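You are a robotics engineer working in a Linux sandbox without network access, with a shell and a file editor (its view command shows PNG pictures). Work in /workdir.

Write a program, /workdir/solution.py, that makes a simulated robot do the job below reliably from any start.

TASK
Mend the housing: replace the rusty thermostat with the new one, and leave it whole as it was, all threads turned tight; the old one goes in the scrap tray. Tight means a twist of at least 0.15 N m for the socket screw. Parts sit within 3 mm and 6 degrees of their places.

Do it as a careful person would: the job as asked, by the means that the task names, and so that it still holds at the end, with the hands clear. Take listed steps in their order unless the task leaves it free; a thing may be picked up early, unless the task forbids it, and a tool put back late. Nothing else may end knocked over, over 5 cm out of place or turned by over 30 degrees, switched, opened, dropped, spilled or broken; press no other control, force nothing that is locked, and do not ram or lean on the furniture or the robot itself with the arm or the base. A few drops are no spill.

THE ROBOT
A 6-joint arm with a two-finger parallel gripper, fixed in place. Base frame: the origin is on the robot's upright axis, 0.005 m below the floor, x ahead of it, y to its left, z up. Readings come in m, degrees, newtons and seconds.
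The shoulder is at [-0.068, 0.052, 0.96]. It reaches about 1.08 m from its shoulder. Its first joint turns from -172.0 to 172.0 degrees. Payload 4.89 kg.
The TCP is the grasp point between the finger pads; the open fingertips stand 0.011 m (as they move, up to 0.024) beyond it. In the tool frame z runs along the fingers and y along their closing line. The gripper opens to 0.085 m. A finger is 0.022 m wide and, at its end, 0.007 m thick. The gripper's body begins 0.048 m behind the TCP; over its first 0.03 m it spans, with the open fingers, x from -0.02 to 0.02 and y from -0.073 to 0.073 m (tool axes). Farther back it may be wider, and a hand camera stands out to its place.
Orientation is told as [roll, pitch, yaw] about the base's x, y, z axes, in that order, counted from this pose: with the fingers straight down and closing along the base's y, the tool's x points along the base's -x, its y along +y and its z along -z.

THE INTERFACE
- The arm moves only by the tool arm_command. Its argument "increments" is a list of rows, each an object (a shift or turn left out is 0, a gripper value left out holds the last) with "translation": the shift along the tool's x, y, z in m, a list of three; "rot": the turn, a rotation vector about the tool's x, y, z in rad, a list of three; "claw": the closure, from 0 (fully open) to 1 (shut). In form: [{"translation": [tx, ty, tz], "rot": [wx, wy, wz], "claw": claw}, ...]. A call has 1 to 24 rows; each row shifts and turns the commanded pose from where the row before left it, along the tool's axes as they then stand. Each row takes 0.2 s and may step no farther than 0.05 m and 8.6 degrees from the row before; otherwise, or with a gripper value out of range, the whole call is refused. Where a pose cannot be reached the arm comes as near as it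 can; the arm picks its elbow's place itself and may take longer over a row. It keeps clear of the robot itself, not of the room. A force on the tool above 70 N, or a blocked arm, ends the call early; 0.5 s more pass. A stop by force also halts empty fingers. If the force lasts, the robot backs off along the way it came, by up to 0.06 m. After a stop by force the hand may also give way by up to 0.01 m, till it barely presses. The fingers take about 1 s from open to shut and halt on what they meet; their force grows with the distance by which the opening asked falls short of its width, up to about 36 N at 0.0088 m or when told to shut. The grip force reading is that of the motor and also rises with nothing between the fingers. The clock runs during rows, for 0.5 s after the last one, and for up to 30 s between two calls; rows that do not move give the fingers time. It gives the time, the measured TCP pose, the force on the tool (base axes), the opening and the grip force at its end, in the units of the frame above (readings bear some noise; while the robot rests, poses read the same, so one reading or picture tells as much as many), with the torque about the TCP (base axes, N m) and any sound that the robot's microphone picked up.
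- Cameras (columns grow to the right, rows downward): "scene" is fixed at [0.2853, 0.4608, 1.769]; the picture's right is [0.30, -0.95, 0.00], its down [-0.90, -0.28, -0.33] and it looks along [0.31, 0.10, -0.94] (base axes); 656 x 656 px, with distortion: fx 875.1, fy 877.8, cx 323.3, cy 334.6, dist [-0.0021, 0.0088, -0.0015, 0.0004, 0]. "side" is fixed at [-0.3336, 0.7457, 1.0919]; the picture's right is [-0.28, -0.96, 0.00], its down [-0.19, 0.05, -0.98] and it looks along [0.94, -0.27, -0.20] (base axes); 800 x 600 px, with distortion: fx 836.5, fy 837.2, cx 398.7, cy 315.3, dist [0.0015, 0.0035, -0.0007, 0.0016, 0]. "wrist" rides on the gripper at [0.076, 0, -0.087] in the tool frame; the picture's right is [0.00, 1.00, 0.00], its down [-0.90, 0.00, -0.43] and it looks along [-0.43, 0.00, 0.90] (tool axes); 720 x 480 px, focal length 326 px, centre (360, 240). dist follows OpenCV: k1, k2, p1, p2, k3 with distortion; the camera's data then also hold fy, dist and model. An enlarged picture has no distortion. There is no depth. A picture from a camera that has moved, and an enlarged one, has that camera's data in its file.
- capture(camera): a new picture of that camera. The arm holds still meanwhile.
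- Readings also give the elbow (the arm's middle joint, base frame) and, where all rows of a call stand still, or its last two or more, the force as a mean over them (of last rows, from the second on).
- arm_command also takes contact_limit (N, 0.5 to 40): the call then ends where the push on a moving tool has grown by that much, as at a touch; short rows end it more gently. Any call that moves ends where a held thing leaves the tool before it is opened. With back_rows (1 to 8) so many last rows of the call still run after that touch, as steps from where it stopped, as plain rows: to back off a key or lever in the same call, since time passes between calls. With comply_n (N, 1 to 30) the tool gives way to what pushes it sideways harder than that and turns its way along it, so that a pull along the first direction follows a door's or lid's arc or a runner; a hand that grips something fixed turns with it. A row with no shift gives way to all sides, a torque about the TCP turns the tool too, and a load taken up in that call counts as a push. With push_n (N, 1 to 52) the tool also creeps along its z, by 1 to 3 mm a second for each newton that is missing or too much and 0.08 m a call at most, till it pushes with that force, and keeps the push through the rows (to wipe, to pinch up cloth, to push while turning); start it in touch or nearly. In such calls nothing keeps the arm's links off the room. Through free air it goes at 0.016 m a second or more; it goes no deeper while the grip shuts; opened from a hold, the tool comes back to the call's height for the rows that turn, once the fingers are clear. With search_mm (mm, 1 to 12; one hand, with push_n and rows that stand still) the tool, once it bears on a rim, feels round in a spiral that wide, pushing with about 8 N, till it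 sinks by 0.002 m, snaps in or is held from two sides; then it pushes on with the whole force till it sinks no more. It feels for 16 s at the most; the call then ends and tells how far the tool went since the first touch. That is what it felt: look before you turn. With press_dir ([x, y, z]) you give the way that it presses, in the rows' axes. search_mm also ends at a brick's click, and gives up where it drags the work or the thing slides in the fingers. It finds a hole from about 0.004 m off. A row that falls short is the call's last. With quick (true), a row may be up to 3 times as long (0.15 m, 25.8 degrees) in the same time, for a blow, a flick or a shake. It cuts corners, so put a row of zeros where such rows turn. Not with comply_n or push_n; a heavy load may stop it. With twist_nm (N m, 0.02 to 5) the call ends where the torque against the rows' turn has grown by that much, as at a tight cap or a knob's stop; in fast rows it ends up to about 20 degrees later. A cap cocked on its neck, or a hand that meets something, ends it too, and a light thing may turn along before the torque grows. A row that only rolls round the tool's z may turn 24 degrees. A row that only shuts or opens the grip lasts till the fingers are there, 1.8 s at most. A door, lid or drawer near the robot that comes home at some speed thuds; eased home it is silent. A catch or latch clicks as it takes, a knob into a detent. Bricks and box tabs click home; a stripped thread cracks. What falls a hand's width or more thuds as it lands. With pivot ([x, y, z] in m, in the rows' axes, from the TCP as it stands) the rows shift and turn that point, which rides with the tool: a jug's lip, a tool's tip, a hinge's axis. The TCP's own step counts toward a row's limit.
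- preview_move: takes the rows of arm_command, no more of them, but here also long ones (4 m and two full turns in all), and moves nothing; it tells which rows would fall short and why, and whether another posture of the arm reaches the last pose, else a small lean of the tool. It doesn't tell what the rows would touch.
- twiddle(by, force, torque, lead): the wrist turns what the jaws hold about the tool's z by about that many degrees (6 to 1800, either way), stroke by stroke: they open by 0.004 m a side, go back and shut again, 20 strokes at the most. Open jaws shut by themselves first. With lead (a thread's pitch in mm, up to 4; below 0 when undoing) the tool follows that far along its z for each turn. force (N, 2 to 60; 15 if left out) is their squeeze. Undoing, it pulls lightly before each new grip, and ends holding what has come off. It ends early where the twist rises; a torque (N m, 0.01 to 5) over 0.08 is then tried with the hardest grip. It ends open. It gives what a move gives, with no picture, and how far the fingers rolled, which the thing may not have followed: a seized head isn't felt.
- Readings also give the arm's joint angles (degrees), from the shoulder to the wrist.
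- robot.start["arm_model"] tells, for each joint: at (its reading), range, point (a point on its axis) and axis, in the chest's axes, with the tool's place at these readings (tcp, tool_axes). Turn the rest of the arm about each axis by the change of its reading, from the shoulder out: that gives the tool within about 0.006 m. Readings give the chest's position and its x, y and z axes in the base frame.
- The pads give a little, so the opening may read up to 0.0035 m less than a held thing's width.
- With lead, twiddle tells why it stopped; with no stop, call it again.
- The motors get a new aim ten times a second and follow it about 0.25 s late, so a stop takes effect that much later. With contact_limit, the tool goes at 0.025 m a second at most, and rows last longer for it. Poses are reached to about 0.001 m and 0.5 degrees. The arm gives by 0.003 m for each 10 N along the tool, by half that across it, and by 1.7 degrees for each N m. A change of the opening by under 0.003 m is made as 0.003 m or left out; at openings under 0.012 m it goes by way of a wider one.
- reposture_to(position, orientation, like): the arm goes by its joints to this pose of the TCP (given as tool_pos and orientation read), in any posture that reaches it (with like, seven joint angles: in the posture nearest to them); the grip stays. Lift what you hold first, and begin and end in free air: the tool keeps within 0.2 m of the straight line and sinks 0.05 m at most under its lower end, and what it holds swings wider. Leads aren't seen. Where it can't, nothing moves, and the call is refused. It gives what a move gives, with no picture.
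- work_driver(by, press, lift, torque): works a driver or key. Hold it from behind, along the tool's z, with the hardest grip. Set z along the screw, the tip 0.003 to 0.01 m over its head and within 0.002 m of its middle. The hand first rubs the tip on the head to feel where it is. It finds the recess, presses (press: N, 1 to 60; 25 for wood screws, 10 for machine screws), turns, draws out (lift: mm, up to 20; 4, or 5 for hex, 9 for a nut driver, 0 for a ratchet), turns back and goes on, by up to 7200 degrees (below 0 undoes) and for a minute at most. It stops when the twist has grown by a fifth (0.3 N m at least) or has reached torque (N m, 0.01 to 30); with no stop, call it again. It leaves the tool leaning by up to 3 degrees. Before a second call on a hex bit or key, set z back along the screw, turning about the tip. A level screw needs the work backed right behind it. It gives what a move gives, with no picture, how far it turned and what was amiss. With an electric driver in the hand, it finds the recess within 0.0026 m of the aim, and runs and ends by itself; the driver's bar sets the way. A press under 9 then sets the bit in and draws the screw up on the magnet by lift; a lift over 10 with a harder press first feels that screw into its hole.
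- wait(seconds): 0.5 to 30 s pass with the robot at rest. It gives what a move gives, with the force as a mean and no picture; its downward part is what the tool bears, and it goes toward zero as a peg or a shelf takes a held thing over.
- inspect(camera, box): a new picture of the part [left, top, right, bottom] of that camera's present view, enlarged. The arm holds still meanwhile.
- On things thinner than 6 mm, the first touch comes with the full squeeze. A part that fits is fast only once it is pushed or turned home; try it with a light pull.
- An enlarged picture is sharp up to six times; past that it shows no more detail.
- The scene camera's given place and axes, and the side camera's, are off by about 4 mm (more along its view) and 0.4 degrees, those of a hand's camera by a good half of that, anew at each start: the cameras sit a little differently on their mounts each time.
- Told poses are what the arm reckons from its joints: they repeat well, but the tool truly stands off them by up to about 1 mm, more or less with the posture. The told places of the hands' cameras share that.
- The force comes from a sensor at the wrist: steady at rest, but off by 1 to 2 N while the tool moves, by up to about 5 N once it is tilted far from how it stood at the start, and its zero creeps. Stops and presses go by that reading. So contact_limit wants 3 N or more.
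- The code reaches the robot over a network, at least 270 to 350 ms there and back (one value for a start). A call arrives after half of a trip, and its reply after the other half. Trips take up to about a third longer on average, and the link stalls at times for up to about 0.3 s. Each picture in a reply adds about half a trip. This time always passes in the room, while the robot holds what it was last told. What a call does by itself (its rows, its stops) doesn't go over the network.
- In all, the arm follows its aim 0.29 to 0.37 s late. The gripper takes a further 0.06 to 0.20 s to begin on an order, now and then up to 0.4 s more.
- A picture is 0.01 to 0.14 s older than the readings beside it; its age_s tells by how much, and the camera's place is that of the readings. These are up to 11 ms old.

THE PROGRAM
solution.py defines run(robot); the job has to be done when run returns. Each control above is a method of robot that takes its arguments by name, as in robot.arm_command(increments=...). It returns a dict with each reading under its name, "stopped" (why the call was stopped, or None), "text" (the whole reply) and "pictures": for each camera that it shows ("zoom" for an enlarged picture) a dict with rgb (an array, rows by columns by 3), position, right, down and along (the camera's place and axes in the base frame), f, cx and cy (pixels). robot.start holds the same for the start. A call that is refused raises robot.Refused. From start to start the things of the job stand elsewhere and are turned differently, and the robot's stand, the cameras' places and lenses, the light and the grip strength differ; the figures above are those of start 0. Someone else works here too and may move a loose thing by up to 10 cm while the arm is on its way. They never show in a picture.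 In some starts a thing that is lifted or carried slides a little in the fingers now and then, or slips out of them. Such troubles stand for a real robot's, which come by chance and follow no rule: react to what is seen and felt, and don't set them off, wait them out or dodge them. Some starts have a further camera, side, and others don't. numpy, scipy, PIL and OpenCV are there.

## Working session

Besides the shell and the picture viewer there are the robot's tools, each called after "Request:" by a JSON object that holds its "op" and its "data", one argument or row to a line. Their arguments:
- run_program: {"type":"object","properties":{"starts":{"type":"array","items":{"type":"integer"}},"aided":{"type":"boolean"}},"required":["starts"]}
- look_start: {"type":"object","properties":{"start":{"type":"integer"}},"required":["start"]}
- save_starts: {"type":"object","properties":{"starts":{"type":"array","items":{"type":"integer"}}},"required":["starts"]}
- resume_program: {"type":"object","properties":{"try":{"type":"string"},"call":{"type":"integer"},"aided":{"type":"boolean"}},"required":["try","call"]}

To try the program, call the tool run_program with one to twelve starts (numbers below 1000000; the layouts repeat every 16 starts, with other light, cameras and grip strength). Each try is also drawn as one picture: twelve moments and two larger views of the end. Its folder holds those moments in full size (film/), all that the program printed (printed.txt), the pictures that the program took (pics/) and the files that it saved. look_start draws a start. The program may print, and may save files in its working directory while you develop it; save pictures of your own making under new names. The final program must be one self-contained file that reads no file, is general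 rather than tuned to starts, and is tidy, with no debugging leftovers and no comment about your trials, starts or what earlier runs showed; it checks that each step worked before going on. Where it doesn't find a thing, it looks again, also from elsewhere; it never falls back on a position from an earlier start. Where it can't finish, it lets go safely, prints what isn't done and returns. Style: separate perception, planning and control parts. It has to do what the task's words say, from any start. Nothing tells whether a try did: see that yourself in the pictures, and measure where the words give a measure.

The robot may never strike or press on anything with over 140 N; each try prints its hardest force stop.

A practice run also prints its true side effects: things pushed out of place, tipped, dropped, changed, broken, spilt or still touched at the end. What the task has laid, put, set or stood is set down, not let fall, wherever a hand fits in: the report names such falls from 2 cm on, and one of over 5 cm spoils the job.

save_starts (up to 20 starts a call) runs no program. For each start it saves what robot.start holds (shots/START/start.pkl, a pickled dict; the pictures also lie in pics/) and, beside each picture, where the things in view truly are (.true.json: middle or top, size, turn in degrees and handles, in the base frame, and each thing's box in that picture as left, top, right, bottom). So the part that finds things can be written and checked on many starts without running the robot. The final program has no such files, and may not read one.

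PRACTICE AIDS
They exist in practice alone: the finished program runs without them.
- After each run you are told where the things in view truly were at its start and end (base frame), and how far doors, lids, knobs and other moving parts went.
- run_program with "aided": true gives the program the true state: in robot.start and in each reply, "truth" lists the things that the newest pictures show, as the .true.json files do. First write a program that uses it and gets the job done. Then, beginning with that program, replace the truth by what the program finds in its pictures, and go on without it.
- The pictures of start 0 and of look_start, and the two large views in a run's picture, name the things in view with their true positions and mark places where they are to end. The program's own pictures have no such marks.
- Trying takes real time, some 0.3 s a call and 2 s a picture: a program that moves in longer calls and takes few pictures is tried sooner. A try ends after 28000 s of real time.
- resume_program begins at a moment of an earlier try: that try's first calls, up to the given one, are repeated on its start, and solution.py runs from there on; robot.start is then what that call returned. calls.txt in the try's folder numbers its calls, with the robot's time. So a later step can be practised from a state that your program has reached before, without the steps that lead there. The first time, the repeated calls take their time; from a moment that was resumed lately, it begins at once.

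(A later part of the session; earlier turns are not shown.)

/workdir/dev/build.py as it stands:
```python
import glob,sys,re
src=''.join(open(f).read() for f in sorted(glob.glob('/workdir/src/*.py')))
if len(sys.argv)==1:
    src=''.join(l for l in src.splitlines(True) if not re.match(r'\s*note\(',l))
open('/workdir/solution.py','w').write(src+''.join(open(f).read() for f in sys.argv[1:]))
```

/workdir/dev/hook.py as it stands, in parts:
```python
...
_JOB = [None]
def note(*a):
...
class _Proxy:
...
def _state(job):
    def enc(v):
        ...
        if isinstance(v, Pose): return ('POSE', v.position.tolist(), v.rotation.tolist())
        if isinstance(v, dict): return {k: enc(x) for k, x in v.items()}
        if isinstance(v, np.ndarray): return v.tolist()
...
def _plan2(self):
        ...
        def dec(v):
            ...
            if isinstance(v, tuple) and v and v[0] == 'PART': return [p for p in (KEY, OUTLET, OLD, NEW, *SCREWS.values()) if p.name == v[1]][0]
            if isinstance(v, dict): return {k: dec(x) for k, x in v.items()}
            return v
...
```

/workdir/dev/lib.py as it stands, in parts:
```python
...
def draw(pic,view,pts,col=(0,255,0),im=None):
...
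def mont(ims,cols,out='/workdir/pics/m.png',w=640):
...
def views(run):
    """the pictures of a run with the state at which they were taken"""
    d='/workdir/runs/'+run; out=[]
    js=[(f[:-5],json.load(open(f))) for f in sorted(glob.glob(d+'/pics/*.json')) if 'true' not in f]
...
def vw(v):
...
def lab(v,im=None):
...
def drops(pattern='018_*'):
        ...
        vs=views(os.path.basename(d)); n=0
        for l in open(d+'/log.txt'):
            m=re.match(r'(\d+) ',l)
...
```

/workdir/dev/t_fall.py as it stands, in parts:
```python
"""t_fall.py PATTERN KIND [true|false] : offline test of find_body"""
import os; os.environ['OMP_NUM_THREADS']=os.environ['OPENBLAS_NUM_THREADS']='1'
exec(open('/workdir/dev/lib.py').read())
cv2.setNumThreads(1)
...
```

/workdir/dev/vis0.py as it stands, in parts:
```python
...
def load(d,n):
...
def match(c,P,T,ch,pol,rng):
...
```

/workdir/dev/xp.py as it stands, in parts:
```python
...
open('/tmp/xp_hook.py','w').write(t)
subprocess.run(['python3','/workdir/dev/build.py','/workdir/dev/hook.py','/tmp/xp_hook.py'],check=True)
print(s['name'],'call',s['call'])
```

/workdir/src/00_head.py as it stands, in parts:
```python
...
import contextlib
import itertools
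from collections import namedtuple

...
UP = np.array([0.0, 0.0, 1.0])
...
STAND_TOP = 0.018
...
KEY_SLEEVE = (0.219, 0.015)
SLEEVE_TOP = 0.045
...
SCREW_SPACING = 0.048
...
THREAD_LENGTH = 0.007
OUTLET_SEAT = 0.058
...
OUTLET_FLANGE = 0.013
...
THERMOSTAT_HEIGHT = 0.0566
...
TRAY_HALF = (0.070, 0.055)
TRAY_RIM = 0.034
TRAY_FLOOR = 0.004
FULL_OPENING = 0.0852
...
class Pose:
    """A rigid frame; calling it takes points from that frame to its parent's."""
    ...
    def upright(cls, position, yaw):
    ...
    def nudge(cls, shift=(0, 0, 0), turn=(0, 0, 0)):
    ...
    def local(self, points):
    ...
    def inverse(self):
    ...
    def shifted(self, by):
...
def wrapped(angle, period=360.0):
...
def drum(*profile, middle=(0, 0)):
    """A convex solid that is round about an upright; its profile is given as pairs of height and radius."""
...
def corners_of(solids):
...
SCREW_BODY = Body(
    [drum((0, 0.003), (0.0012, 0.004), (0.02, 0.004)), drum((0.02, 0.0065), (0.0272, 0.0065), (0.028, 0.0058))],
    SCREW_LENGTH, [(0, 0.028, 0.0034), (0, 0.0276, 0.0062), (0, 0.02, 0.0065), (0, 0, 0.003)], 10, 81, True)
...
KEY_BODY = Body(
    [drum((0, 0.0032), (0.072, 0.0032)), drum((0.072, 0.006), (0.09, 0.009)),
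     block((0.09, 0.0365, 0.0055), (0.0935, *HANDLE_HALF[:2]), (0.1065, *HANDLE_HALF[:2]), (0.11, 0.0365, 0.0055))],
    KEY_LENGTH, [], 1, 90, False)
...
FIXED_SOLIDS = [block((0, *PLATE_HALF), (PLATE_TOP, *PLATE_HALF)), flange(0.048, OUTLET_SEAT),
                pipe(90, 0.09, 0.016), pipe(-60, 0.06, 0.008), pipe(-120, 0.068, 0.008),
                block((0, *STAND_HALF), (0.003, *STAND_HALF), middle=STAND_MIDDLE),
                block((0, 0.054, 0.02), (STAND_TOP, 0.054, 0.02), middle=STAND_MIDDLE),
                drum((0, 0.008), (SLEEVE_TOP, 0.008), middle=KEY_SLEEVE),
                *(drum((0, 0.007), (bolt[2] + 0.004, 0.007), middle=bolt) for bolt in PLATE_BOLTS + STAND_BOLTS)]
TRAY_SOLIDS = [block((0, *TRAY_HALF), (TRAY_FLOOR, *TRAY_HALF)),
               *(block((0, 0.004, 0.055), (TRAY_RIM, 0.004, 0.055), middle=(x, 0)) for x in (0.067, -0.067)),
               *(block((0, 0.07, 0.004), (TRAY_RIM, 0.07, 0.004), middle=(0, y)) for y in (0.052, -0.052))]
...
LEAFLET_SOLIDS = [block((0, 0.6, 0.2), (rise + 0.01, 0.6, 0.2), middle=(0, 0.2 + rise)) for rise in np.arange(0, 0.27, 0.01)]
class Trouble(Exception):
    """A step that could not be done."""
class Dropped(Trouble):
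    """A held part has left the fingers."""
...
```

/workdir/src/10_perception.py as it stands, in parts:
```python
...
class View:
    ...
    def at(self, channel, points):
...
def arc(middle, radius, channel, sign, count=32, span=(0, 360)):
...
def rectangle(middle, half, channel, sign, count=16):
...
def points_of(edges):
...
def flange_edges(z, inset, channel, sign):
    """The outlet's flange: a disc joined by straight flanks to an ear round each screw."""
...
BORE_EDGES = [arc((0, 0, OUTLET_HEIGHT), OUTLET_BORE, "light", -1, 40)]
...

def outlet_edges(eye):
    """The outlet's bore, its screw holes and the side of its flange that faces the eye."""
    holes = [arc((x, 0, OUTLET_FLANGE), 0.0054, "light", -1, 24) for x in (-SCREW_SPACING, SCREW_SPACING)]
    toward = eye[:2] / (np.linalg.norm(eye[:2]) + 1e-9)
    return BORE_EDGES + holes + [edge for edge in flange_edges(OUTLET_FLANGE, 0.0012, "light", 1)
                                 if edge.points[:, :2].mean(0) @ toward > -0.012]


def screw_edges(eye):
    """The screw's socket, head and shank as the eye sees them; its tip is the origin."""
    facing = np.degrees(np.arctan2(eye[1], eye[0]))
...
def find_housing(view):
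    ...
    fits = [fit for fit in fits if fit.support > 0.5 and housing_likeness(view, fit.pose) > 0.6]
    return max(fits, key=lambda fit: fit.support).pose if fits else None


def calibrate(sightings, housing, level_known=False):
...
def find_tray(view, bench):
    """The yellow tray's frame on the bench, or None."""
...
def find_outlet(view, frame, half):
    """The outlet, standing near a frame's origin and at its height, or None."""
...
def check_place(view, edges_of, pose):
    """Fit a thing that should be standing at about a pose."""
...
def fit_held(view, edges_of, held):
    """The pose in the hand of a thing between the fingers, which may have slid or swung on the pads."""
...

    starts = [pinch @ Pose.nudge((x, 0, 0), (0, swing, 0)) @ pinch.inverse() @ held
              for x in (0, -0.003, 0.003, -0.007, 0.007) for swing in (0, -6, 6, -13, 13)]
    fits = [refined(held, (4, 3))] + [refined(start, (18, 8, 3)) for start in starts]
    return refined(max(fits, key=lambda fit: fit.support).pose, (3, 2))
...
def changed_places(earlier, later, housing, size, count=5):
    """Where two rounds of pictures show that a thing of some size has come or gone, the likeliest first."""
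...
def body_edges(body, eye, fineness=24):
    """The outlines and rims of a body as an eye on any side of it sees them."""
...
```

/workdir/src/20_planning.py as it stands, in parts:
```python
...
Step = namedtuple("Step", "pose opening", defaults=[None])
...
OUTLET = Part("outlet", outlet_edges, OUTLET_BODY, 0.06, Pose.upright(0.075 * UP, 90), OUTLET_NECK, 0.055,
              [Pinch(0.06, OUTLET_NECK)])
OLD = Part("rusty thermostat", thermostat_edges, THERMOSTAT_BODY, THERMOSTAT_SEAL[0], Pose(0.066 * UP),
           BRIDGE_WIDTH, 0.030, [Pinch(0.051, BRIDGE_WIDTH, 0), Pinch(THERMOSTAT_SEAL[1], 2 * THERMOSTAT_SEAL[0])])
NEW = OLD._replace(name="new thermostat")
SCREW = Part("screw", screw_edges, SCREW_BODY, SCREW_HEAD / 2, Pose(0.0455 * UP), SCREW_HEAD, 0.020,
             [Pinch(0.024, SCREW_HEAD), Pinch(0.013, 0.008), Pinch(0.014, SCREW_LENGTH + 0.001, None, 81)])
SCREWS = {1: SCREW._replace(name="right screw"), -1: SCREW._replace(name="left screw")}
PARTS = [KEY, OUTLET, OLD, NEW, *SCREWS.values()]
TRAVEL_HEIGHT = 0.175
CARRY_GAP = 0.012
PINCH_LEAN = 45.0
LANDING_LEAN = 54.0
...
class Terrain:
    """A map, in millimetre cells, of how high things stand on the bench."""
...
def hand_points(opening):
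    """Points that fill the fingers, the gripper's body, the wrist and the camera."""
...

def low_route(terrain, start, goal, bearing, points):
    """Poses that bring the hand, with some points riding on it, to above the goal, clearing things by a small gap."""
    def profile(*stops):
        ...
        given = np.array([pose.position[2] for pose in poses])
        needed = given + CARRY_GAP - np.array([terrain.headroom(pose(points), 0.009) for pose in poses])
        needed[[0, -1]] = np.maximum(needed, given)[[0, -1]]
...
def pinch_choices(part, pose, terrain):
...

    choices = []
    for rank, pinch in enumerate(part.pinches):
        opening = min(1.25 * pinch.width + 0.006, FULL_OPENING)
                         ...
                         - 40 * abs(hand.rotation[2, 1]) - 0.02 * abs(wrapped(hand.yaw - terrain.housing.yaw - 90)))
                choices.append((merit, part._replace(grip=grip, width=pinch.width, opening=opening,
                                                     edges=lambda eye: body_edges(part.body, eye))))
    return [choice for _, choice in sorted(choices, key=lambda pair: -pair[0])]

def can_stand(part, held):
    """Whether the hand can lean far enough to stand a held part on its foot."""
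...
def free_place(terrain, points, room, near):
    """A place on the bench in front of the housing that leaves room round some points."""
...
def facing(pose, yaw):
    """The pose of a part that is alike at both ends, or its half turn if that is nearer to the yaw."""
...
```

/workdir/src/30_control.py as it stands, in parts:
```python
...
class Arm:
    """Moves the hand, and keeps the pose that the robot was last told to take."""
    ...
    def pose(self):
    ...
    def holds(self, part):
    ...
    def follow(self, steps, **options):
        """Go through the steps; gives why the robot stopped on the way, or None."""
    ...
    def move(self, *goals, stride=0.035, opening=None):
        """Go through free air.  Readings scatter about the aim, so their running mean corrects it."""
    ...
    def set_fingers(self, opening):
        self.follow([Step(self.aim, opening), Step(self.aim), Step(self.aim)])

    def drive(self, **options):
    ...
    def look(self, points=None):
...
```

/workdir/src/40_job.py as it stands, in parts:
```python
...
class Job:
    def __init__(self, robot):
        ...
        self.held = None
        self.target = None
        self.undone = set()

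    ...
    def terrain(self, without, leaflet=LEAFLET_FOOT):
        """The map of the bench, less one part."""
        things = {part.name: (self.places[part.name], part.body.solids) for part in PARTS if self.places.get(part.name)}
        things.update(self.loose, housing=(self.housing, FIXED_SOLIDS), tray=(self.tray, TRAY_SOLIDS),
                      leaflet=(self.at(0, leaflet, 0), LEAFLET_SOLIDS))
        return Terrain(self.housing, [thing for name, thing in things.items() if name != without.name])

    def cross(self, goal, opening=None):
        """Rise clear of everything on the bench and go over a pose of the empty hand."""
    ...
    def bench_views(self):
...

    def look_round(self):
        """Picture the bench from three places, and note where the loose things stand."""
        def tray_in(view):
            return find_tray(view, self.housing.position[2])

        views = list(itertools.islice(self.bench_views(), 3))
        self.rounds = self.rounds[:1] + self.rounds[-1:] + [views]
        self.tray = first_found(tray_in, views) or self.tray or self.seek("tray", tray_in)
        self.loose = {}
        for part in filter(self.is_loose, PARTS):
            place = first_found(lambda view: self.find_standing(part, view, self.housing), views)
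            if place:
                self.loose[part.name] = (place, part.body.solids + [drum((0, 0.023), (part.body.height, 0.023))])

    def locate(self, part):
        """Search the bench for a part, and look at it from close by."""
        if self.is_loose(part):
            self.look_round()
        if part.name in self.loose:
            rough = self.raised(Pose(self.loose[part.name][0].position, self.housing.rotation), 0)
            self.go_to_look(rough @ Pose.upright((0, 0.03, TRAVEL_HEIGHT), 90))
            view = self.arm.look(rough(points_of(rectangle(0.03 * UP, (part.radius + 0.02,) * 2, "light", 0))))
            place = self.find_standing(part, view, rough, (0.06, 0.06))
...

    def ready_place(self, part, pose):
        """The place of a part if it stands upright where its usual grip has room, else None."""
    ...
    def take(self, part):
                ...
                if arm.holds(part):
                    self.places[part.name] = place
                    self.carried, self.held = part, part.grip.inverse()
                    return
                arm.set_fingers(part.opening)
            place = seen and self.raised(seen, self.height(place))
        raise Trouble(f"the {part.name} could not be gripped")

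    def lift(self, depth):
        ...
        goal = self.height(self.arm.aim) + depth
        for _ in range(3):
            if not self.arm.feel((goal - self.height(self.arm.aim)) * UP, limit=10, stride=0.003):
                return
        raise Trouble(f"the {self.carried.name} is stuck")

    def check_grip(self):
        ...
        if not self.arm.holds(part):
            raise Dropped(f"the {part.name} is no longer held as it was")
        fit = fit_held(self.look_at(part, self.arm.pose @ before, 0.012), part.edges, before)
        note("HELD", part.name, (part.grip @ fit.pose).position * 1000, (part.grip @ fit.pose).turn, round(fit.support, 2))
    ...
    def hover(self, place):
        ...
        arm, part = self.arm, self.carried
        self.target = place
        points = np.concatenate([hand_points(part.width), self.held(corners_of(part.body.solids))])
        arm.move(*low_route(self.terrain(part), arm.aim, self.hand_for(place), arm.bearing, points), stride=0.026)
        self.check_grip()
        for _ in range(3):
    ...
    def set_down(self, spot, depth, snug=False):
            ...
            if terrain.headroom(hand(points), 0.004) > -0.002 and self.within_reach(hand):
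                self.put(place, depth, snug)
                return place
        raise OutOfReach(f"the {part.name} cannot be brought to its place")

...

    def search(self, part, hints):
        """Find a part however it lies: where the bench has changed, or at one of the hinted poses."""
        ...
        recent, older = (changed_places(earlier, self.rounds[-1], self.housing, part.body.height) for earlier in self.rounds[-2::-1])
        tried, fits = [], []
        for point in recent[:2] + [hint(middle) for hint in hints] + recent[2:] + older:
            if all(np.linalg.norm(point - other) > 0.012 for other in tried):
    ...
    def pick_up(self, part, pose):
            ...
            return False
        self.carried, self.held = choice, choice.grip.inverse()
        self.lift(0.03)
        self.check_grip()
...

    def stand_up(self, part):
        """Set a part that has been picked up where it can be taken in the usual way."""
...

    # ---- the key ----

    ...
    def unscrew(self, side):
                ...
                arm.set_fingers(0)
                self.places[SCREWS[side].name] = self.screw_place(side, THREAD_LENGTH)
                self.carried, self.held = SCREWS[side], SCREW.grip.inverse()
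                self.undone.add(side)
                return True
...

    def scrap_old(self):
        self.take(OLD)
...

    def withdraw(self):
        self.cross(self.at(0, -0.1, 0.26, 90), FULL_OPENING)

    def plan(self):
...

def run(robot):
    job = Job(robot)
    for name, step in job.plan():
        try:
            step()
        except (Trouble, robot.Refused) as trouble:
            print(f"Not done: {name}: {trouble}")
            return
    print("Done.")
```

```bash
cd /workdir && ls runs | tr '\n' ' ' | cut -c1-3000; ls dev; cat > dev/t_out.py <<'EOF'
import os; os.environ['OMP_NUM_THREADS']=os.environ['OPENBLAS_NUM_THREADS']='1'
exec(open('/workdir/dev/lib.py').read())
import re
def helds(pattern,kind):
    out=[]
    for d in sorted(glob.glob('/workdir/runs/'+pattern)):
        run=os.path.basename(d); cache=f'/tmp/held_{run}.pkl'
        if not os.path.exists(cache):
            vs={v['n']:v for v in views(run)}; n=0; res=[]
            for l in open(d+'/log.txt'):
                m=re.match(r'(\d+) ',l)
                if m: n=int(m.group(1))
                if l.startswith('HELD') and n in vs:
                    res.append(dict(vs[n],name=l[5:l.index('[')].strip(),line=l.strip()))
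            pickle.dump(res,open(cache,'wb'))
        out+=[h for h in pickle.load(open(cache,'rb')) if kind in h['name']]
    return out
if __name__=='__main__':
    D=helds('022_start55','outlet')+helds('022_start36','outlet')
    ims=[]
    for v in D:
        w=vw(v); f=fit_held(w,OUTLET.edges,OUTLET.grip.inverse())
        print(v['run'],v['n'],v['line'],'|',(OUTLET.grip@f.pose).position*1000,(OUTLET.grip@f.pose).turn,round(f.support,2))
        P=w.hand@f.pose
        im=draw(w.pic,w,P(points_of(OUTLET.edges(P.local(w.pose.position)))),(0,255,255))
        P=w.hand@OUTLET.grip.inverse()
        ims.append(lab(v,draw(w.pic,w,P(points_of(OUTLET.edges(P.local(w.pose.position)))),(0,255,0),im)))
    mont([ims[2],ims[7+1]],1,w=1100)
EOF
python3 dev/t_out.py
```

```text
002_start0 003_start0 004_start0 005_start0 006_start0 007_start0 008_start0 009_start0 010_start0 011_start0 012_start0 012_start17 012_start18 012_start19 012_start20 012_start21 012_start22 012_start23 012_start25 012_start26 012_start29 012_start30 013_start0 013_start17 013_start18 013_start19 014_start18 015_start0 015_start17 015_start19 015_start36 016_start0 017_start34 017_start37 017_start38 017_start39 017_start40 017_start41 017_start42 017_start43 017_start44 017_start45 017_start46 017_start47 018_start18 018_start20 018_start21 018_start22 018_start23 018_start25 018_start26 018_start29 018_start30 018_start40 019_start17 020_start20 020_start25 020_start37 021_start20 021_start25 021_start37 021_start38 022_start19 022_start36 022_start39 022_start43 022_start48 022_start49 022_start50 022_start51 022_start52 022_start53 022_start54 022_start55 
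base.py
build.py
calib.pkl
geom.py
geom2.py
geom3.py
hook.py
lib.py
mont.py
rec.sh
sec.sh
showfall.py
sum.sh
t1.py
t2.py
t_chg.py
t_fall.py
vis0.py
x_drops.py
x_fumble.py
x_seat.py
x_track.py
xp.py
022_start55 148 HELD outlet [-0.03 -0.29 -0.22] [-0.18 -0.02  0.07] 0.87 | [-0.03 -0.29 -0.22] [-0.18 -0.02  0.07] 0.87
022_start55 150 HELD outlet [-0.3  -0.24 -0.33] [-0.22 -0.02  0.07] 0.9 | [-0.3  -0.24 -0.33] [-0.22 -0.02  0.07] 0.9
022_start55 307 HELD outlet [ 0.1  -3.28 -0.52] [-1.3  -0.03  0.09] 0.72 | [ 0.1  -3.28 -0.52] [-1.3  -0.03  0.09] 0.72
022_start55 309 HELD outlet [-0.03 -3.14 -0.72] [-1.33  0.01  0.07] 0.72 | [-0.03 -3.14 -0.73] [-1.33  0.02  0.07] 0.72
022_start55 324 HELD outlet [-0.2  -0.31  1.  ] [-1.08 -0.01  0.51] 0.73 | [-0.2  -0.31  1.  ] [-1.08 -0.01  0.51] 0.73
022_start55 326 HELD outlet [-0.33 -0.01  0.58] [-1.11 -0.04  0.41] 0.74 | [-0.32 -0.01  0.58] [-1.11 -0.04  0.41] 0.74
022_start36 155 HELD outlet [ 0.37 -1.9  -2.56] [-1.3  -0.13 -2.68] 0.74 | [ 0.37 -1.9  -2.56] [-1.3  -0.13 -2.68] 0.74
022_start36 157 HELD outlet [ 0.16 -2.27 -2.37] [-1.29 -0.14 -2.71] 0.74 | [ 0.14 -2.27 -2.37] [-1.29 -0.11 -2.72] 0.72
022_start36 258 HELD outlet [-0.52 -1.48  2.07] [-1.07  0.13 -0.15] 0.72 | [-0.52 -1.48  2.07] [-1.07  0.13 -0.15] 0.72
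022_start36 260 HELD outlet [-0.22  0.37  0.09] [ 0.02  0.24 -0.16] 0.83 | [-0.2   0.37  0.07] [ 0.01  0.22 -0.16] 0.82
022_start36 262 HELD outlet [-0.33 -1.21  1.4 ] [-1.12  0.21 -0.17] 0.74 | [-0.28 -1.2   1.39] [-1.12  0.13 -0.15] 0.74
022_start36 264 HELD outlet [-0.45 -1.29  1.02] [-1.14  0.2  -0.18] 0.74 | [-0.37 -1.28  0.99] [-1.15  0.1  -0.13] 0.74
022_start36 279 HELD outlet [ 0.07 -0.17  1.56] [-1.04 -0.15  0.16] 0.74 | [ 0.07 -0.17  1.56] [-1.04 -0.15  0.16] 0.74
022_start36 281 HELD outlet [ 0.45 -0.41  1.66] [-1.07 -0.32  0.16] 0.75 | [0.39 1.8  0.77] [ 0.11 -0.29  0.21] 0.84
022_start36 296 HELD outlet [-0.05 -2.09  0.12] [-1.12  0.1   4.44] 0.75 | [-0.05 -2.09  0.12] [-1.12  0.1   4.44] 0.75
022_start36 298 HELD outlet [-0.37  0.34 -0.5 ] [0.01 0.21 4.4 ] 0.85 | [-0.38 -1.88  0.54] [-1.13  0.27  4.33] 0.74
022_start36 300 HELD outlet [-0.43  0.19 -0.87] [-0.04  0.18  4.4 ] 0.87 | [-0.27 -2.    0.1 ] [-1.18  0.1   4.45] 0.73
```

View /workdir/pics/m.png

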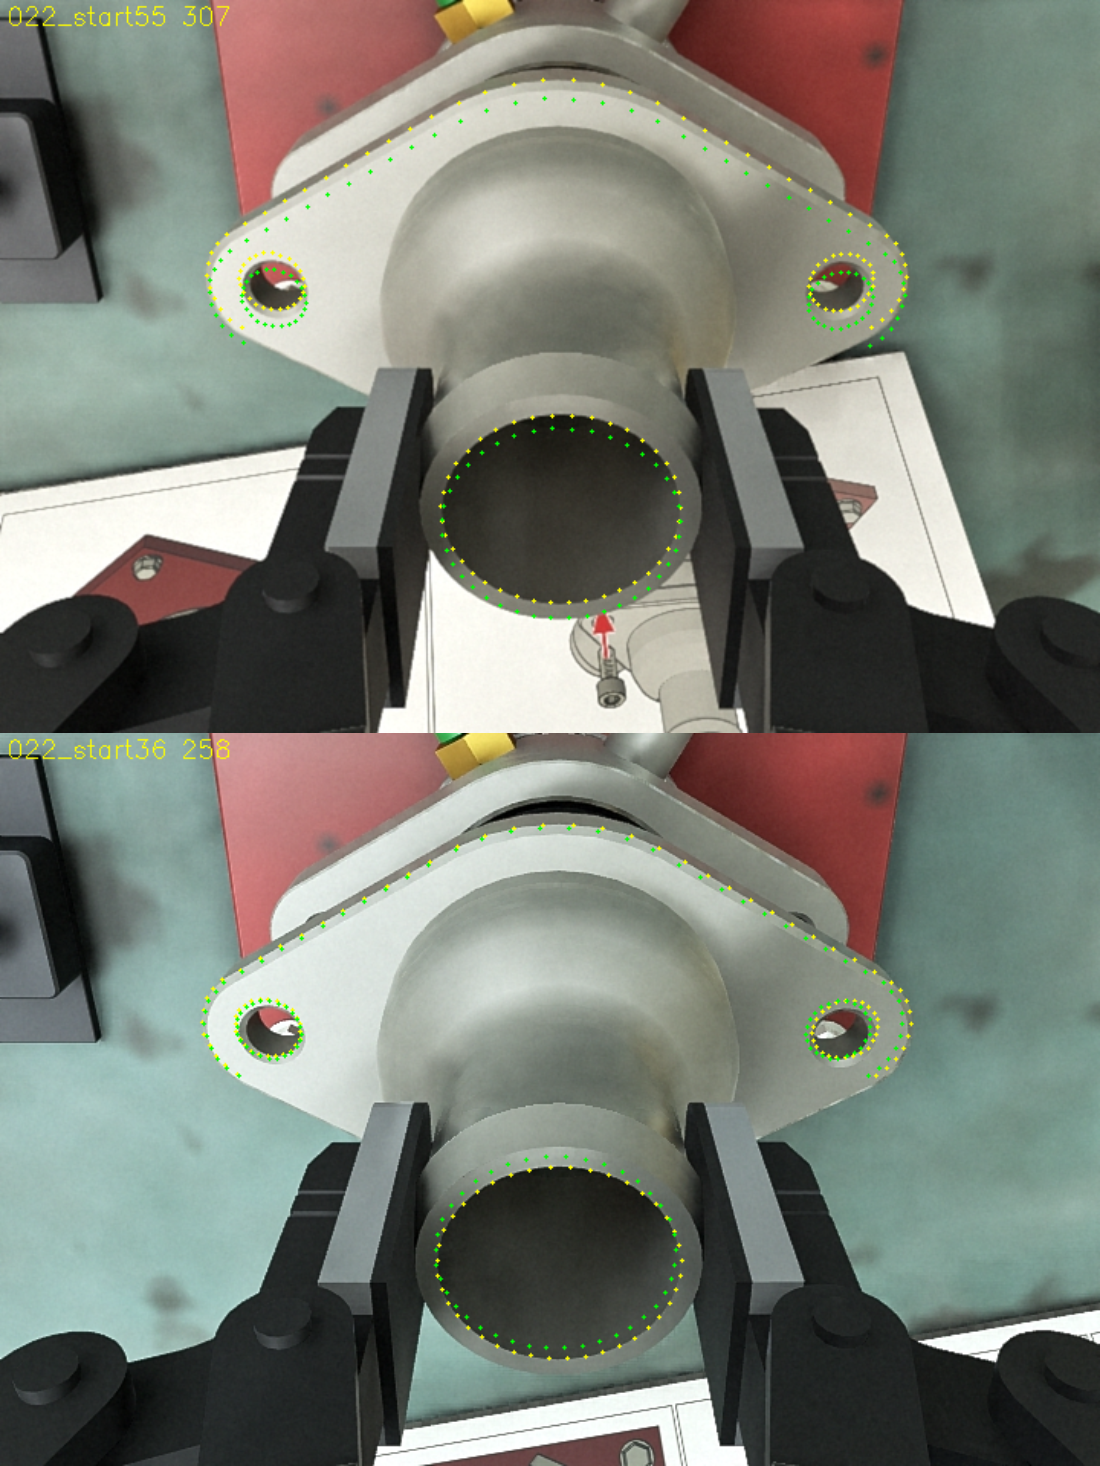

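```bash
cd /workdir && nproc && cat > dev/t_out2.py <<'EOF'
exec(open('/workdir/dev/t_out.py').read().split("if __name__")[0])
cv2.setNumThreads(1)
from multiprocessing import Pool
D=helds('02[0-2]_*','outlet')+helds('017_*','outlet')
def near(edges,eye):
    toward = eye[:2] / (np.linalg.norm(eye[:2]) + 1e-9)
    return [e for e in edges if e.points[:, :2].mean(0) @ toward > -0.012]
def holes(r,z,s,n=24): return [arc((x, 0, z), r, "light", s, n) for x in (-SCREW_SPACING, SCREW_SPACING)]
V=dict(old=outlet_edges,
  holes=lambda eye: BORE_EDGES+holes(.0054,.013,-1),
  both=lambda eye: outlet_edges(eye)+near(flange_edges(.0118,0,"light",0),eye),
  both2=lambda eye: outlet_edges(eye)+near(flange_edges(.0118,0,"light",0),eye)+holes(.0045,.0121,0),
)
def one(i):
    v=D[i]; w=vw(v); r=[]
    for k,e in V.items():
        f=fit_held(w,e,OUTLET.grip.inverse()); P=OUTLET.grip@f.pose
        r.append([*P.position*1000,*P.turn,f.support])
    return r
if __name__=='__main__':
    with Pool(os.cpu_count()) as P: R=np.array(P.map(one,range(len(D)),1))
    print(len(D))
    for j,k in enumerate(V):
        r=R[:,j]; print(k,'median',np.median(r,0),'mad',np.median(abs(r-np.median(r,0)),0),'n tilt>0.6',(abs(r[:,3]-np.median(r[:,3]))>0.6).sum())
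    pickle.dump(R,open('/tmp/R.pkl','wb'))
EOF
time python3 dev/t_out2.py
```

```text
2
109
old median [-0.   -0.2  -0.2  -0.11 -0.01  0.02  0.85] mad [0.2  0.41 0.37 0.15 0.07 0.15 0.03] n tilt>0.6 29
holes median [-0.02  0.11 -0.22 -0.11 -0.02  0.07  0.86] mad [0.18 0.47 0.34 0.12 0.06 0.21 0.02] n tilt>0.6 10
both median [ 0.02  0.03 -0.25 -0.08 -0.02  0.03  0.86] mad [0.2  0.37 0.32 0.1  0.07 0.14 0.02] n tilt>0.6 10
both2 median [ 0.02  0.08 -0.36 -0.11 -0.02  0.02  0.84] mad [0.21 0.36 0.3  0.08 0.07 0.15 0.02] n tilt>0.6 0
real	3m34.198s
user	6m32.989s
sys	0m0.688s
```

```bash
cd /workdir && python3 - <<'EOF'
import re
p='src/10_perception.py'; s=open(p).read()
a=s.index('def outlet_edges(eye):'); b=s.index('def screw_edges(eye):')
s=s[:a]+'''def outlet_edges(eye):
    """The outlet's bore, and both edges of the chamfers on its screw holes and on the flange's near side."""
    holes = [arc((x, 0, OUTLET_FLANGE - depth), 0.0054 - depth, "light", sign, 24)
             for x in (-SCREW_SPACING, SCREW_SPACING) for depth, sign in ((0, -1), (0.0009, 0))]
    rim = flange_edges(OUTLET_FLANGE, 0.0012, "light", 1) + flange_edges(OUTLET_FLANGE - 0.0012, 0, "light", 0)
    toward = eye[:2] / (np.linalg.norm(eye[:2]) + 1e-9)
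    return BORE_EDGES + holes + [edge for edge in rim if edge.points[:, :2].mean(0) @ toward > -0.012]


'''+s[b:]
open(p,'w').write(s)
EOF
cat > dev/t_out3.py <<'EOF'
exec(open('/workdir/dev/t_out.py').read().split("if __name__")[0])
cv2.setNumThreads(1)
from multiprocessing import Pool
D=[]
for d in sorted(glob.glob('/workdir/runs/02[0-2]_*')):
    for v in views(os.path.basename(d)):
        if 'seen_at' in v['stack'] and ('remove_outlet' in v['stack'] or 'seat' in v['stack']):
            t=[t for t in v['truth'] or [] if t['name']=='water outlet']
            if t and np.linalg.norm((v['hand'].position-t[0]['centre'])[:2])<0.01: D.append((v,t[0]))
def one(i):
    v,t=D[i]; w=vw(v); T=Pose.upright((*t['centre'][:2],t['foot_top_z'][0]),t['yaw'])
    rng=np.random.default_rng(i)
    f=check_place(w,outlet_edges,T@Pose.upright((*rng.uniform(-.0015,.0015,2),0),rng.uniform(-4,4)))
    g=find_outlet(w,Pose(T.position,v['H'].rotation),(0.06,0.06)) or Pose((9,9,9))
    return [*T.local(f.pose.position)*1000,wrapped(f.pose.yaw-T.yaw,180),f.support,*T.local(g.position)*1000,wrapped(g.yaw-T.yaw,180)]
with Pool(2) as P: R=np.array(P.map(one,range(len(D)),1))
print(len(R)); print(np.percentile(R,[0,5,50,95,100],axis=0))
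R2=pickle.load(open('/tmp/R.pkl','rb'))[:,3]; print(np.percentile(R2,[0,5,50,95,100],axis=0))
EOF
time python3 dev/t_out3.py
```

```text
47
[[-0.91 -0.82 -1.75 -0.44  0.76 -0.91 -0.8  -1.8  -0.44]
 [-0.73 -0.66 -1.48 -0.35  0.78 -0.72 -0.65 -1.5  -0.35]
 [-0.06  0.   -0.56 -0.09  0.8  -0.06  0.01 -0.58 -0.1 ]
 [ 0.67  0.79  0.04  0.33  0.83  0.68  0.8   0.02  0.34]
 [ 1.15  1.1   0.26  0.38  0.84  1.16  1.12  0.24  0.36]]
[[-0.64 -1.06 -8.07 -0.42 -0.32 -4.24  0.79]
 [-0.44 -0.7  -3.09 -0.35 -0.19 -2.67  0.81]
 [ 0.02  0.08 -0.36 -0.11 -0.02  0.02  0.84]
 [ 0.43  1.99  0.51  0.06  0.24  0.91  0.88]
 [ 0.56  2.66  1.    0.17  0.27  4.41  0.89]]
real	0m13.296s
user	0m15.290s
sys	0m0.373s
```

```bash
cd /workdir && cp -r src src_v3 && python3 - <<'EOF'
def sub(p,a,b,n=1):
    s=open(p).read(); assert s.count(a)==n,(p,a,s.count(a)); open(p,'w').write(s.replace(a,b))
def between(p,a,b,new):
    s=open(p).read(); i=s.index(a); j=s.index(b,i) if b else len(s); open(p,'w').write(s[:i]+new+s[j:])
J='src/40_job.py'; P='src/20_planning.py'; C='src/30_control.py'; V='src/10_perception.py'
sub(P,'CARRY_GAP = 0.012\n','')
sub(P,'''def low_route(terrain, start, goal, bearing, points):
    """Poses that bring the hand, with some points riding on it, to above the goal, clearing things by a small gap."""''',
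'''def low_route(terrain, start, goal, bearing, points, gap):
    """Poses that bring the hand, with some points riding on it, to above the goal, clearing things by a gap."""''')
sub(P,'given + CARRY_GAP -','given + gap -')
sub(C,'''        self.follow([Step(self.aim, opening), Step(self.aim), Step(self.aim)])
''','''        for _ in range(3):
            with contextlib.suppress(Dropped):
                self.follow([Step(self.aim, opening), Step(self.aim), Step(self.aim)])
                return
''')
sub(V,'''    starts = [pinch @ Pose.nudge((x, 0, 0), (0, swing, 0)) @ pinch.inverse() @ held
              for x in (0, -0.003, 0.003, -0.007, 0.007) for swing in (0, -6, 6, -13, 13)]
''','''    slides = [(x, 0, 0) for x in (0, -0.003, 0.003, -0.007, 0.007)] + [(0, 0, -0.011)]
    starts = [pinch @ Pose.nudge(slide, (0, swing, 0)) @ pinch.inverse() @ held
              for slide in slides for swing in (0, -6, 6, -13, 13)]
''')
sub(J,'''        self.target = None
        self.undone''','''        self.hints = []
        self.undone''')
between(J,'    def look_round(self):','    def ready_place(','''    def look_round(self):
        """Picture the bench from three places, and note where the loose things stand; gives the views."""
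        def tray_in(view):
            return find_tray(view, self.housing.position[2])

        views = list(itertools.islice(self.bench_views(), 3))
        self.tray = first_found(tray_in, views) or self.tray or self.seek("tray", tray_in)
        self.loose = {}
        for part in filter(self.is_loose, PARTS):
            place = first_found(lambda view: self.find_standing(part, view, self.housing), views)
            if place:
                self.loose[part.name] = self.raised(place, 0)
        return views

    def look_closer(self, part, rough):
        """The pose of a thermostat or of the outlet that stands near a place, or None."""
        rough = Pose(rough.position, self.housing.rotation)
        self.go_to_look(self.raised(rough @ Pose.upright((0, 0.03, 0), 90), TRAVEL_HEIGHT))
        view = self.arm.look(rough(points_of(rectangle(0.03 * UP, (part.radius + 0.02,) * 2, "light", 0))))
        return self.find_standing(part, view, rough, (0.06, 0.06))

''')
between(J,'        things = {part.name:','        return Terrain(','''        things = {part.name: (self.places[part.name], part.body.solids) for part in PARTS if self.places.get(part.name)}
        for part in (part for part in PARTS if part.name in self.loose):
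            things[part.name] = (self.loose[part.name], part.body.solids + [drum((0, 0.023), (part.body.height, 0.023))])
        things.update(housing=(self.housing, FIXED_SOLIDS), tray=(self.tray, TRAY_SOLIDS),
                      leaflet=(self.at(0, leaflet, 0), LEAFLET_SOLIDS))
''')
sub(J,'''                    self.places[part.name] = place
                    self.carried, self.held = part, part.grip.inverse()
                    return
                arm.set_fingers(part.opening)
            place = seen and self.raised(seen, self.height(place))
        raise Trouble(f"the {part.name} could not be gripped")
''','''                    return self.hold(part, place)
                arm.set_fingers(part.opening)
            place, self.hints = None, [place]
        raise Trouble(f"the {part.name} could not be gripped")

    def hold(self, part, place):
        """Note that a part has been gripped at a place."""
        self.carried, self.held = part, part.grip.inverse()
        self.places[part.name], self.hints = None, [place]
''')
sub(J,'''            raise Dropped(f"the {part.name} is no longer held as it was")
''','''            raise Trouble(f"the {part.name} is no longer held as it was")
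        if part.edges is None:
            return False
''')
sub(P,'''                choices.append((merit, part._replace(grip=grip, width=pinch.width, opening=opening,
                                                     edges=lambda eye: body_edges(part.body, eye))))
''','''                choices.append((merit, part._replace(grip=grip, width=pinch.width, opening=opening, edges=edges)))
''')
sub(P,'''    choices = []
    for rank''','''    edges = None if part.body is SCREW_BODY else functools.partial(body_edges, part.body)
    choices = []
    for rank''')
sub('src/00_head.py','import itertools\n','import functools\nimport itertools\n')
sub(J,'''        self.target = place
        points = np.concatenate([hand_points(part.width), self.held(corners_of(part.body.solids))])
        arm.move(*low_route(self.terrain(part), arm.aim, self.hand_for(place), arm.bearing, points), stride=0.026)
''','''        self.hints = self.hints[:1] + [place]
        corners = corners_of(part.body.solids)
        points = np.concatenate([hand_points(part.width), self.held(corners), self.held(corners * (0.5, 0.5, 1))])
        gap = 0.006 + 0.22 * part.body.height
        arm.move(*low_route(self.terrain(part), arm.aim, self.hand_for(place), arm.bearing, points, gap), stride=0.026)
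''')
between(J,'    def search(self, part, hints):','        tried, fits = [], []','''    def search(self, part, views):
        """Find a part however it lies: where the views show a change on the bench, or where it has lately been."""
        middle = part.body.height / 2 * UP
        twins = [self.loose.get(other.name) or self.places.get(other.name)
                 for other in PARTS if other.body is part.body and other.name != part.name]
        twins += [self.at(0, 0, OUTLET_SEAT - OUTLET_FLANGE)] * (part is OUTLET)
        recent, older = (changed_places(self.rounds[k], views, self.housing, part.body.height) for k in (-1, 0))
''')
sub(J,'for hint in hints] + recent[2:]','for hint in self.hints] + recent[2:]')
sub(J,'''        return max(fits, key=lambda fit: fit.support).pose

    def pick_up''','''        pose = max(fits, key=lambda fit: fit.support).pose
        return (part in (OUTLET, OLD, NEW) and pose.tilt < 8 and self.look_closer(part, pose)) or pose

    def pick_up''')
sub(J,'''        self.carried, self.held = choice, choice.grip.inverse()
''','''        self.hold(choice, pose)
''')
between(J,'    def stand_up(self, part):','    # ---- the key ----','''    def stand_up(self):
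        """Set the held part down where it can be found and taken in the usual way."""
        part = self.carried
        if part.body is KEY_BODY and can_stand(part, self.held):
            self.set_down(self.housing((*KEY_SLEEVE, STAND_TOP)), SLEEVE_TOP - STAND_TOP, snug=True)
        else:
            self.set_down(free_place(self.terrain(part), [(0, 0, 0)], 0.11, self.arm.pose.position).position, 0.005)
        self.places[part.name] = None

    def locate(self, part):
        """Search the bench for a part, and stand it up if it has fallen; gives its place."""
        self.places[part.name] = None
        for attempt in range(6):
            views = self.look_round()
            pose = self.loose.get(part.name)
            if pose:
                pose = self.look_closer(part, pose)
                if not pose and attempt == 0:
                    continue
            pose = self.raised(pose, 0) if pose else self.search(part, views)
            place = pose if part is OLD and self.is_scrapped(pose) else self.ready_place(part, pose)
            if place:
                return place
            self.hints = [pose]
            if self.pick_up(part, pose):
                self.stand_up()
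        raise Trouble(f"the {part.name} could not be stood up")

    def free_hand(self, trouble):
        """After a mishap, put down whatever the hand still holds."""
        if self.carried and not isinstance(trouble, Dropped) and self.arm.opening > 0.004:
            self.carried = self.carried._replace(width=self.arm.opening)
            with contextlib.suppress(Trouble):
                self.lift(0.02)
                self.stand_up()
        if self.carried:
            self.let_go()

    def persist(self, step):
        """Repeat a step till it tells that it has worked."""
        if not self.carried:
            self.rounds = self.rounds[:1] + [self.look_round()]
        failure = Trouble("it failed again and again")
        for _ in range(5):
            try:
                if step():
                    return
            except Trouble as trouble:
                note("TROUBLE", trouble)
                failure = trouble
                self.free_hand(trouble)
        raise failure

''')
sub(J,'''                self.places[SCREWS[side].name] = self.screw_place(side, THREAD_LENGTH)
                self.carried, self.held = SCREWS[side], SCREW.grip.inverse()
''','''                self.hold(SCREWS[side], self.screw_place(side, THREAD_LENGTH))
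''')
between(J,'    def scrap_old(self):','    def withdraw(self):','''    def is_scrapped(self, pose):
        x, y, z = self.tray.local(pose(THERMOSTAT_HEIGHT / 2 * UP))
        return abs(x) < TRAY_HALF[0] - 0.015 and abs(y) < TRAY_HALF[1] - 0.015 and z < TRAY_RIM + 0.006

    def scrap_old(self):
        self.places[OLD.name] = self.places[OLD.name] or self.locate(OLD)
        if not self.is_scrapped(self.places[OLD.name]):
            self.take(OLD)
            self.lift(0.039)
            self.set_down(self.tray((0, 0, TRAY_FLOOR)) * (0.99, 0.99, 1), TRAY_RIM)
            self.look_round()
            if not self.is_scrapped(self.places[OLD.name]):
                self.places[OLD.name] = None
        return self.places[OLD.name] is not None

    def seat(self, part, height, depth):
        self.take(part)
        self.lift(0.01)
        place = facing(self.at(0, 0, height), (self.arm.pose @ self.held).yaw)
        self.put(place, depth)
        return self.sits(part, place)

''')
between(J,'def run(robot):',None,'''def run(robot):
    job = Job(robot)
    steps = job.plan()
    for index, (_, step) in enumerate(steps):
        try:
            step()
        except (Trouble, robot.Refused) as trouble:
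            print(f"Stopped: {trouble}.  Not done: {'; '.join(name for name, _ in steps[index:])}.")
            with contextlib.suppress(Trouble, robot.Refused):
                job.free_hand(trouble)
                job.withdraw()
            return
    print("Done.")
''')
sub(J,'''        self.cross(self.at(0, -0.1, 0.26, 90), FULL_OPENING)
''','''        if self.housing:
            self.cross(self.at(0, -0.1, 0.26, 90), FULL_OPENING)
''')
sub(J,'''                self.put(place, depth, snug)
                return place
''','''                return self.put(place, depth, snug)
''')
sub('dev/hook.py',"""        if isinstance(v, dict): return {k: enc(x)""","""        if isinstance(v, list): return [enc(x) for x in v]
        if isinstance(v, dict): return {k: enc(x)""")
sub('dev/hook.py',"""            if isinstance(v, dict): return {k: dec(x)""","""            if isinstance(v, list): return [dec(x) for x in v]
            if isinstance(v, dict): return {k: dec(x)""")
EOF
grep -n "self.target\|recover(" src/*.py; grep -h "left the tool" runs/02*/log.txt runs/017*/log.txt | cut -c1-150 | head -30
```

```text
118 t=371.0 arm [21] p=[ 56.63 -35.83 116.19] y=18.1 tl=0.1 F=[ 0.23 -0.2   0.1 ] T=[ 0.01  0.02 -0.01] w=0.0 g=35.2 stopped in row 14: the held thing
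234 t=568.1 arm [13] p=[  0.03  -0.11 157.29] y=89.7 tl=0.1 F=[ 0.16 -0.27 -0.8 ] T=[ 0.08  0.01 -0.02] w=0.0 g=35.0 stopped in row 1: the held thing 
75 t=206.7 arm [24] p=[ 97.92 -33.88  65.7 ] y=141.0 tl=0.2 F=[-0.49  0.5  -0.4 ] T=[-0.09 -0.07  0.01] w=0.0 g=27.7 stopped in row 11: the held thing
315 t=828.0 arm [24] p=[ 77.81 -30.25  96.41] y=143.7 tl=0.2 F=[ 0.98 -1.66 -0.4 ] T=[ 0.24  0.11 -0.03] w=0.0 g=25.0 stopped in row 20: the held thin
167 t=445.9 arm [13, 10] p=[ -0.37  -0.44 128.59] y=0.1 tl=0.3 F=[ 0.34  0.64 -0.2 ] T=[-0.08  0.05  0.  ] w=0.0 g=31.1 stopped in row 13: the held th
217 t=540.1 arm [24, 4.0] p=[  1.03  -0.65 105.18] y=-179.7 tl=1.0 F=[-0.47  0.38  0.3 ] T=[-0.05  0.02  0.  ] w=0.0 g=31.6 stopped in row 21: the hel
218 t=541.0 arm [3] p=[  0.96  -0.71 105.28] y=-179.7 tl=1.1 F=[-0.1   0.17 -0.07] T=[-0.03 -0.03  0.01] w=0.0 g=33.5 stopped in row 1: the held thing
271 t=613.6 arm [12] p=[ -0.88 -72.15 155.92] y=90.3 tl=0.1 F=[-1.01  0.21  0.2 ] T=[-0.03 -0.16  0.  ] w=0.0 g=21.6 stopped in row 7: the held thing 
141 t=427.1 arm [8] p=[-211.35  -26.77  174.3 ] y=47.8 tl=0.2 F=[-0.84  1.    0.4 ] T=[-0.14 -0.11  0.01] w=0.0 g=30.1 stopped in row 7: the held thin
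```

```bash
cd /workdir && cat > dev/x_fumble.py <<'EOF'
# practice only: open the fingers once in some carries, to exercise the recovery
FUMBLE = globals().get('FUMBLE', 0.6)
MODES = globals().get('MODES', ['lift', 'route', 'route', 'lower'])
_fol = Arm.follow
_fum = dict(rng=None, plan={})
def _follow(self, steps, **kw):
    job = _JOB[0]
    names = [f.name for f in _tb.extract_stack()]
    if job is not None and job.carried and 'persist' in names and not {'locate', 'free_hand'} & set(names) and len(steps) > 2:
        if _fum['rng'] is None: _fum['rng'] = np.random.default_rng(int(abs(job.housing.position[0]) * 1e7))
        rng = _fum['rng']
        key = (job.carried.name, names[names.index('persist') + 2])
        if key not in _fum['plan']:
            p = FUMBLE.get(job.carried.name.split()[-1], 0) if isinstance(FUMBLE, dict) else FUMBLE
            _fum['plan'][key] = MODES[rng.integers(len(MODES))] if rng.random() < p else None
        mode = 'lift' if 'lift' in names else 'lower' if 'lower' in names else 'route' if 'hover' in names else ''
        if _fum['plan'][key] == mode:
            _fum['plan'][key] = None
            k = rng.integers(1, len(steps)) if mode != 'lower' else rng.integers(1, max(2, len(steps) // 2))
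            steps = (steps + steps[-1:] * 3)[:k + 2]
            steps[k] = Step(steps[k].pose, job.carried.width + 0.012)
            try: _fol(self, steps)
            except Dropped: pass
            note('FUMBLE', mode, job.carried.name, job.housing.local((self.pose @ job.held).position) * 1000)
            try: _fol(self, [Step(self.aim.shifted(0.02 * i * UP)) for i in (0, 1, 2)])
            except Dropped: pass
            raise Dropped('fumbled')
    return _fol(self, steps, **kw)
Arm.follow = _follow
EOF
python3 dev/build.py dev/hook.py dev/x_fumble.py && python3 -c "import solution"
```

```text
(no output)
```

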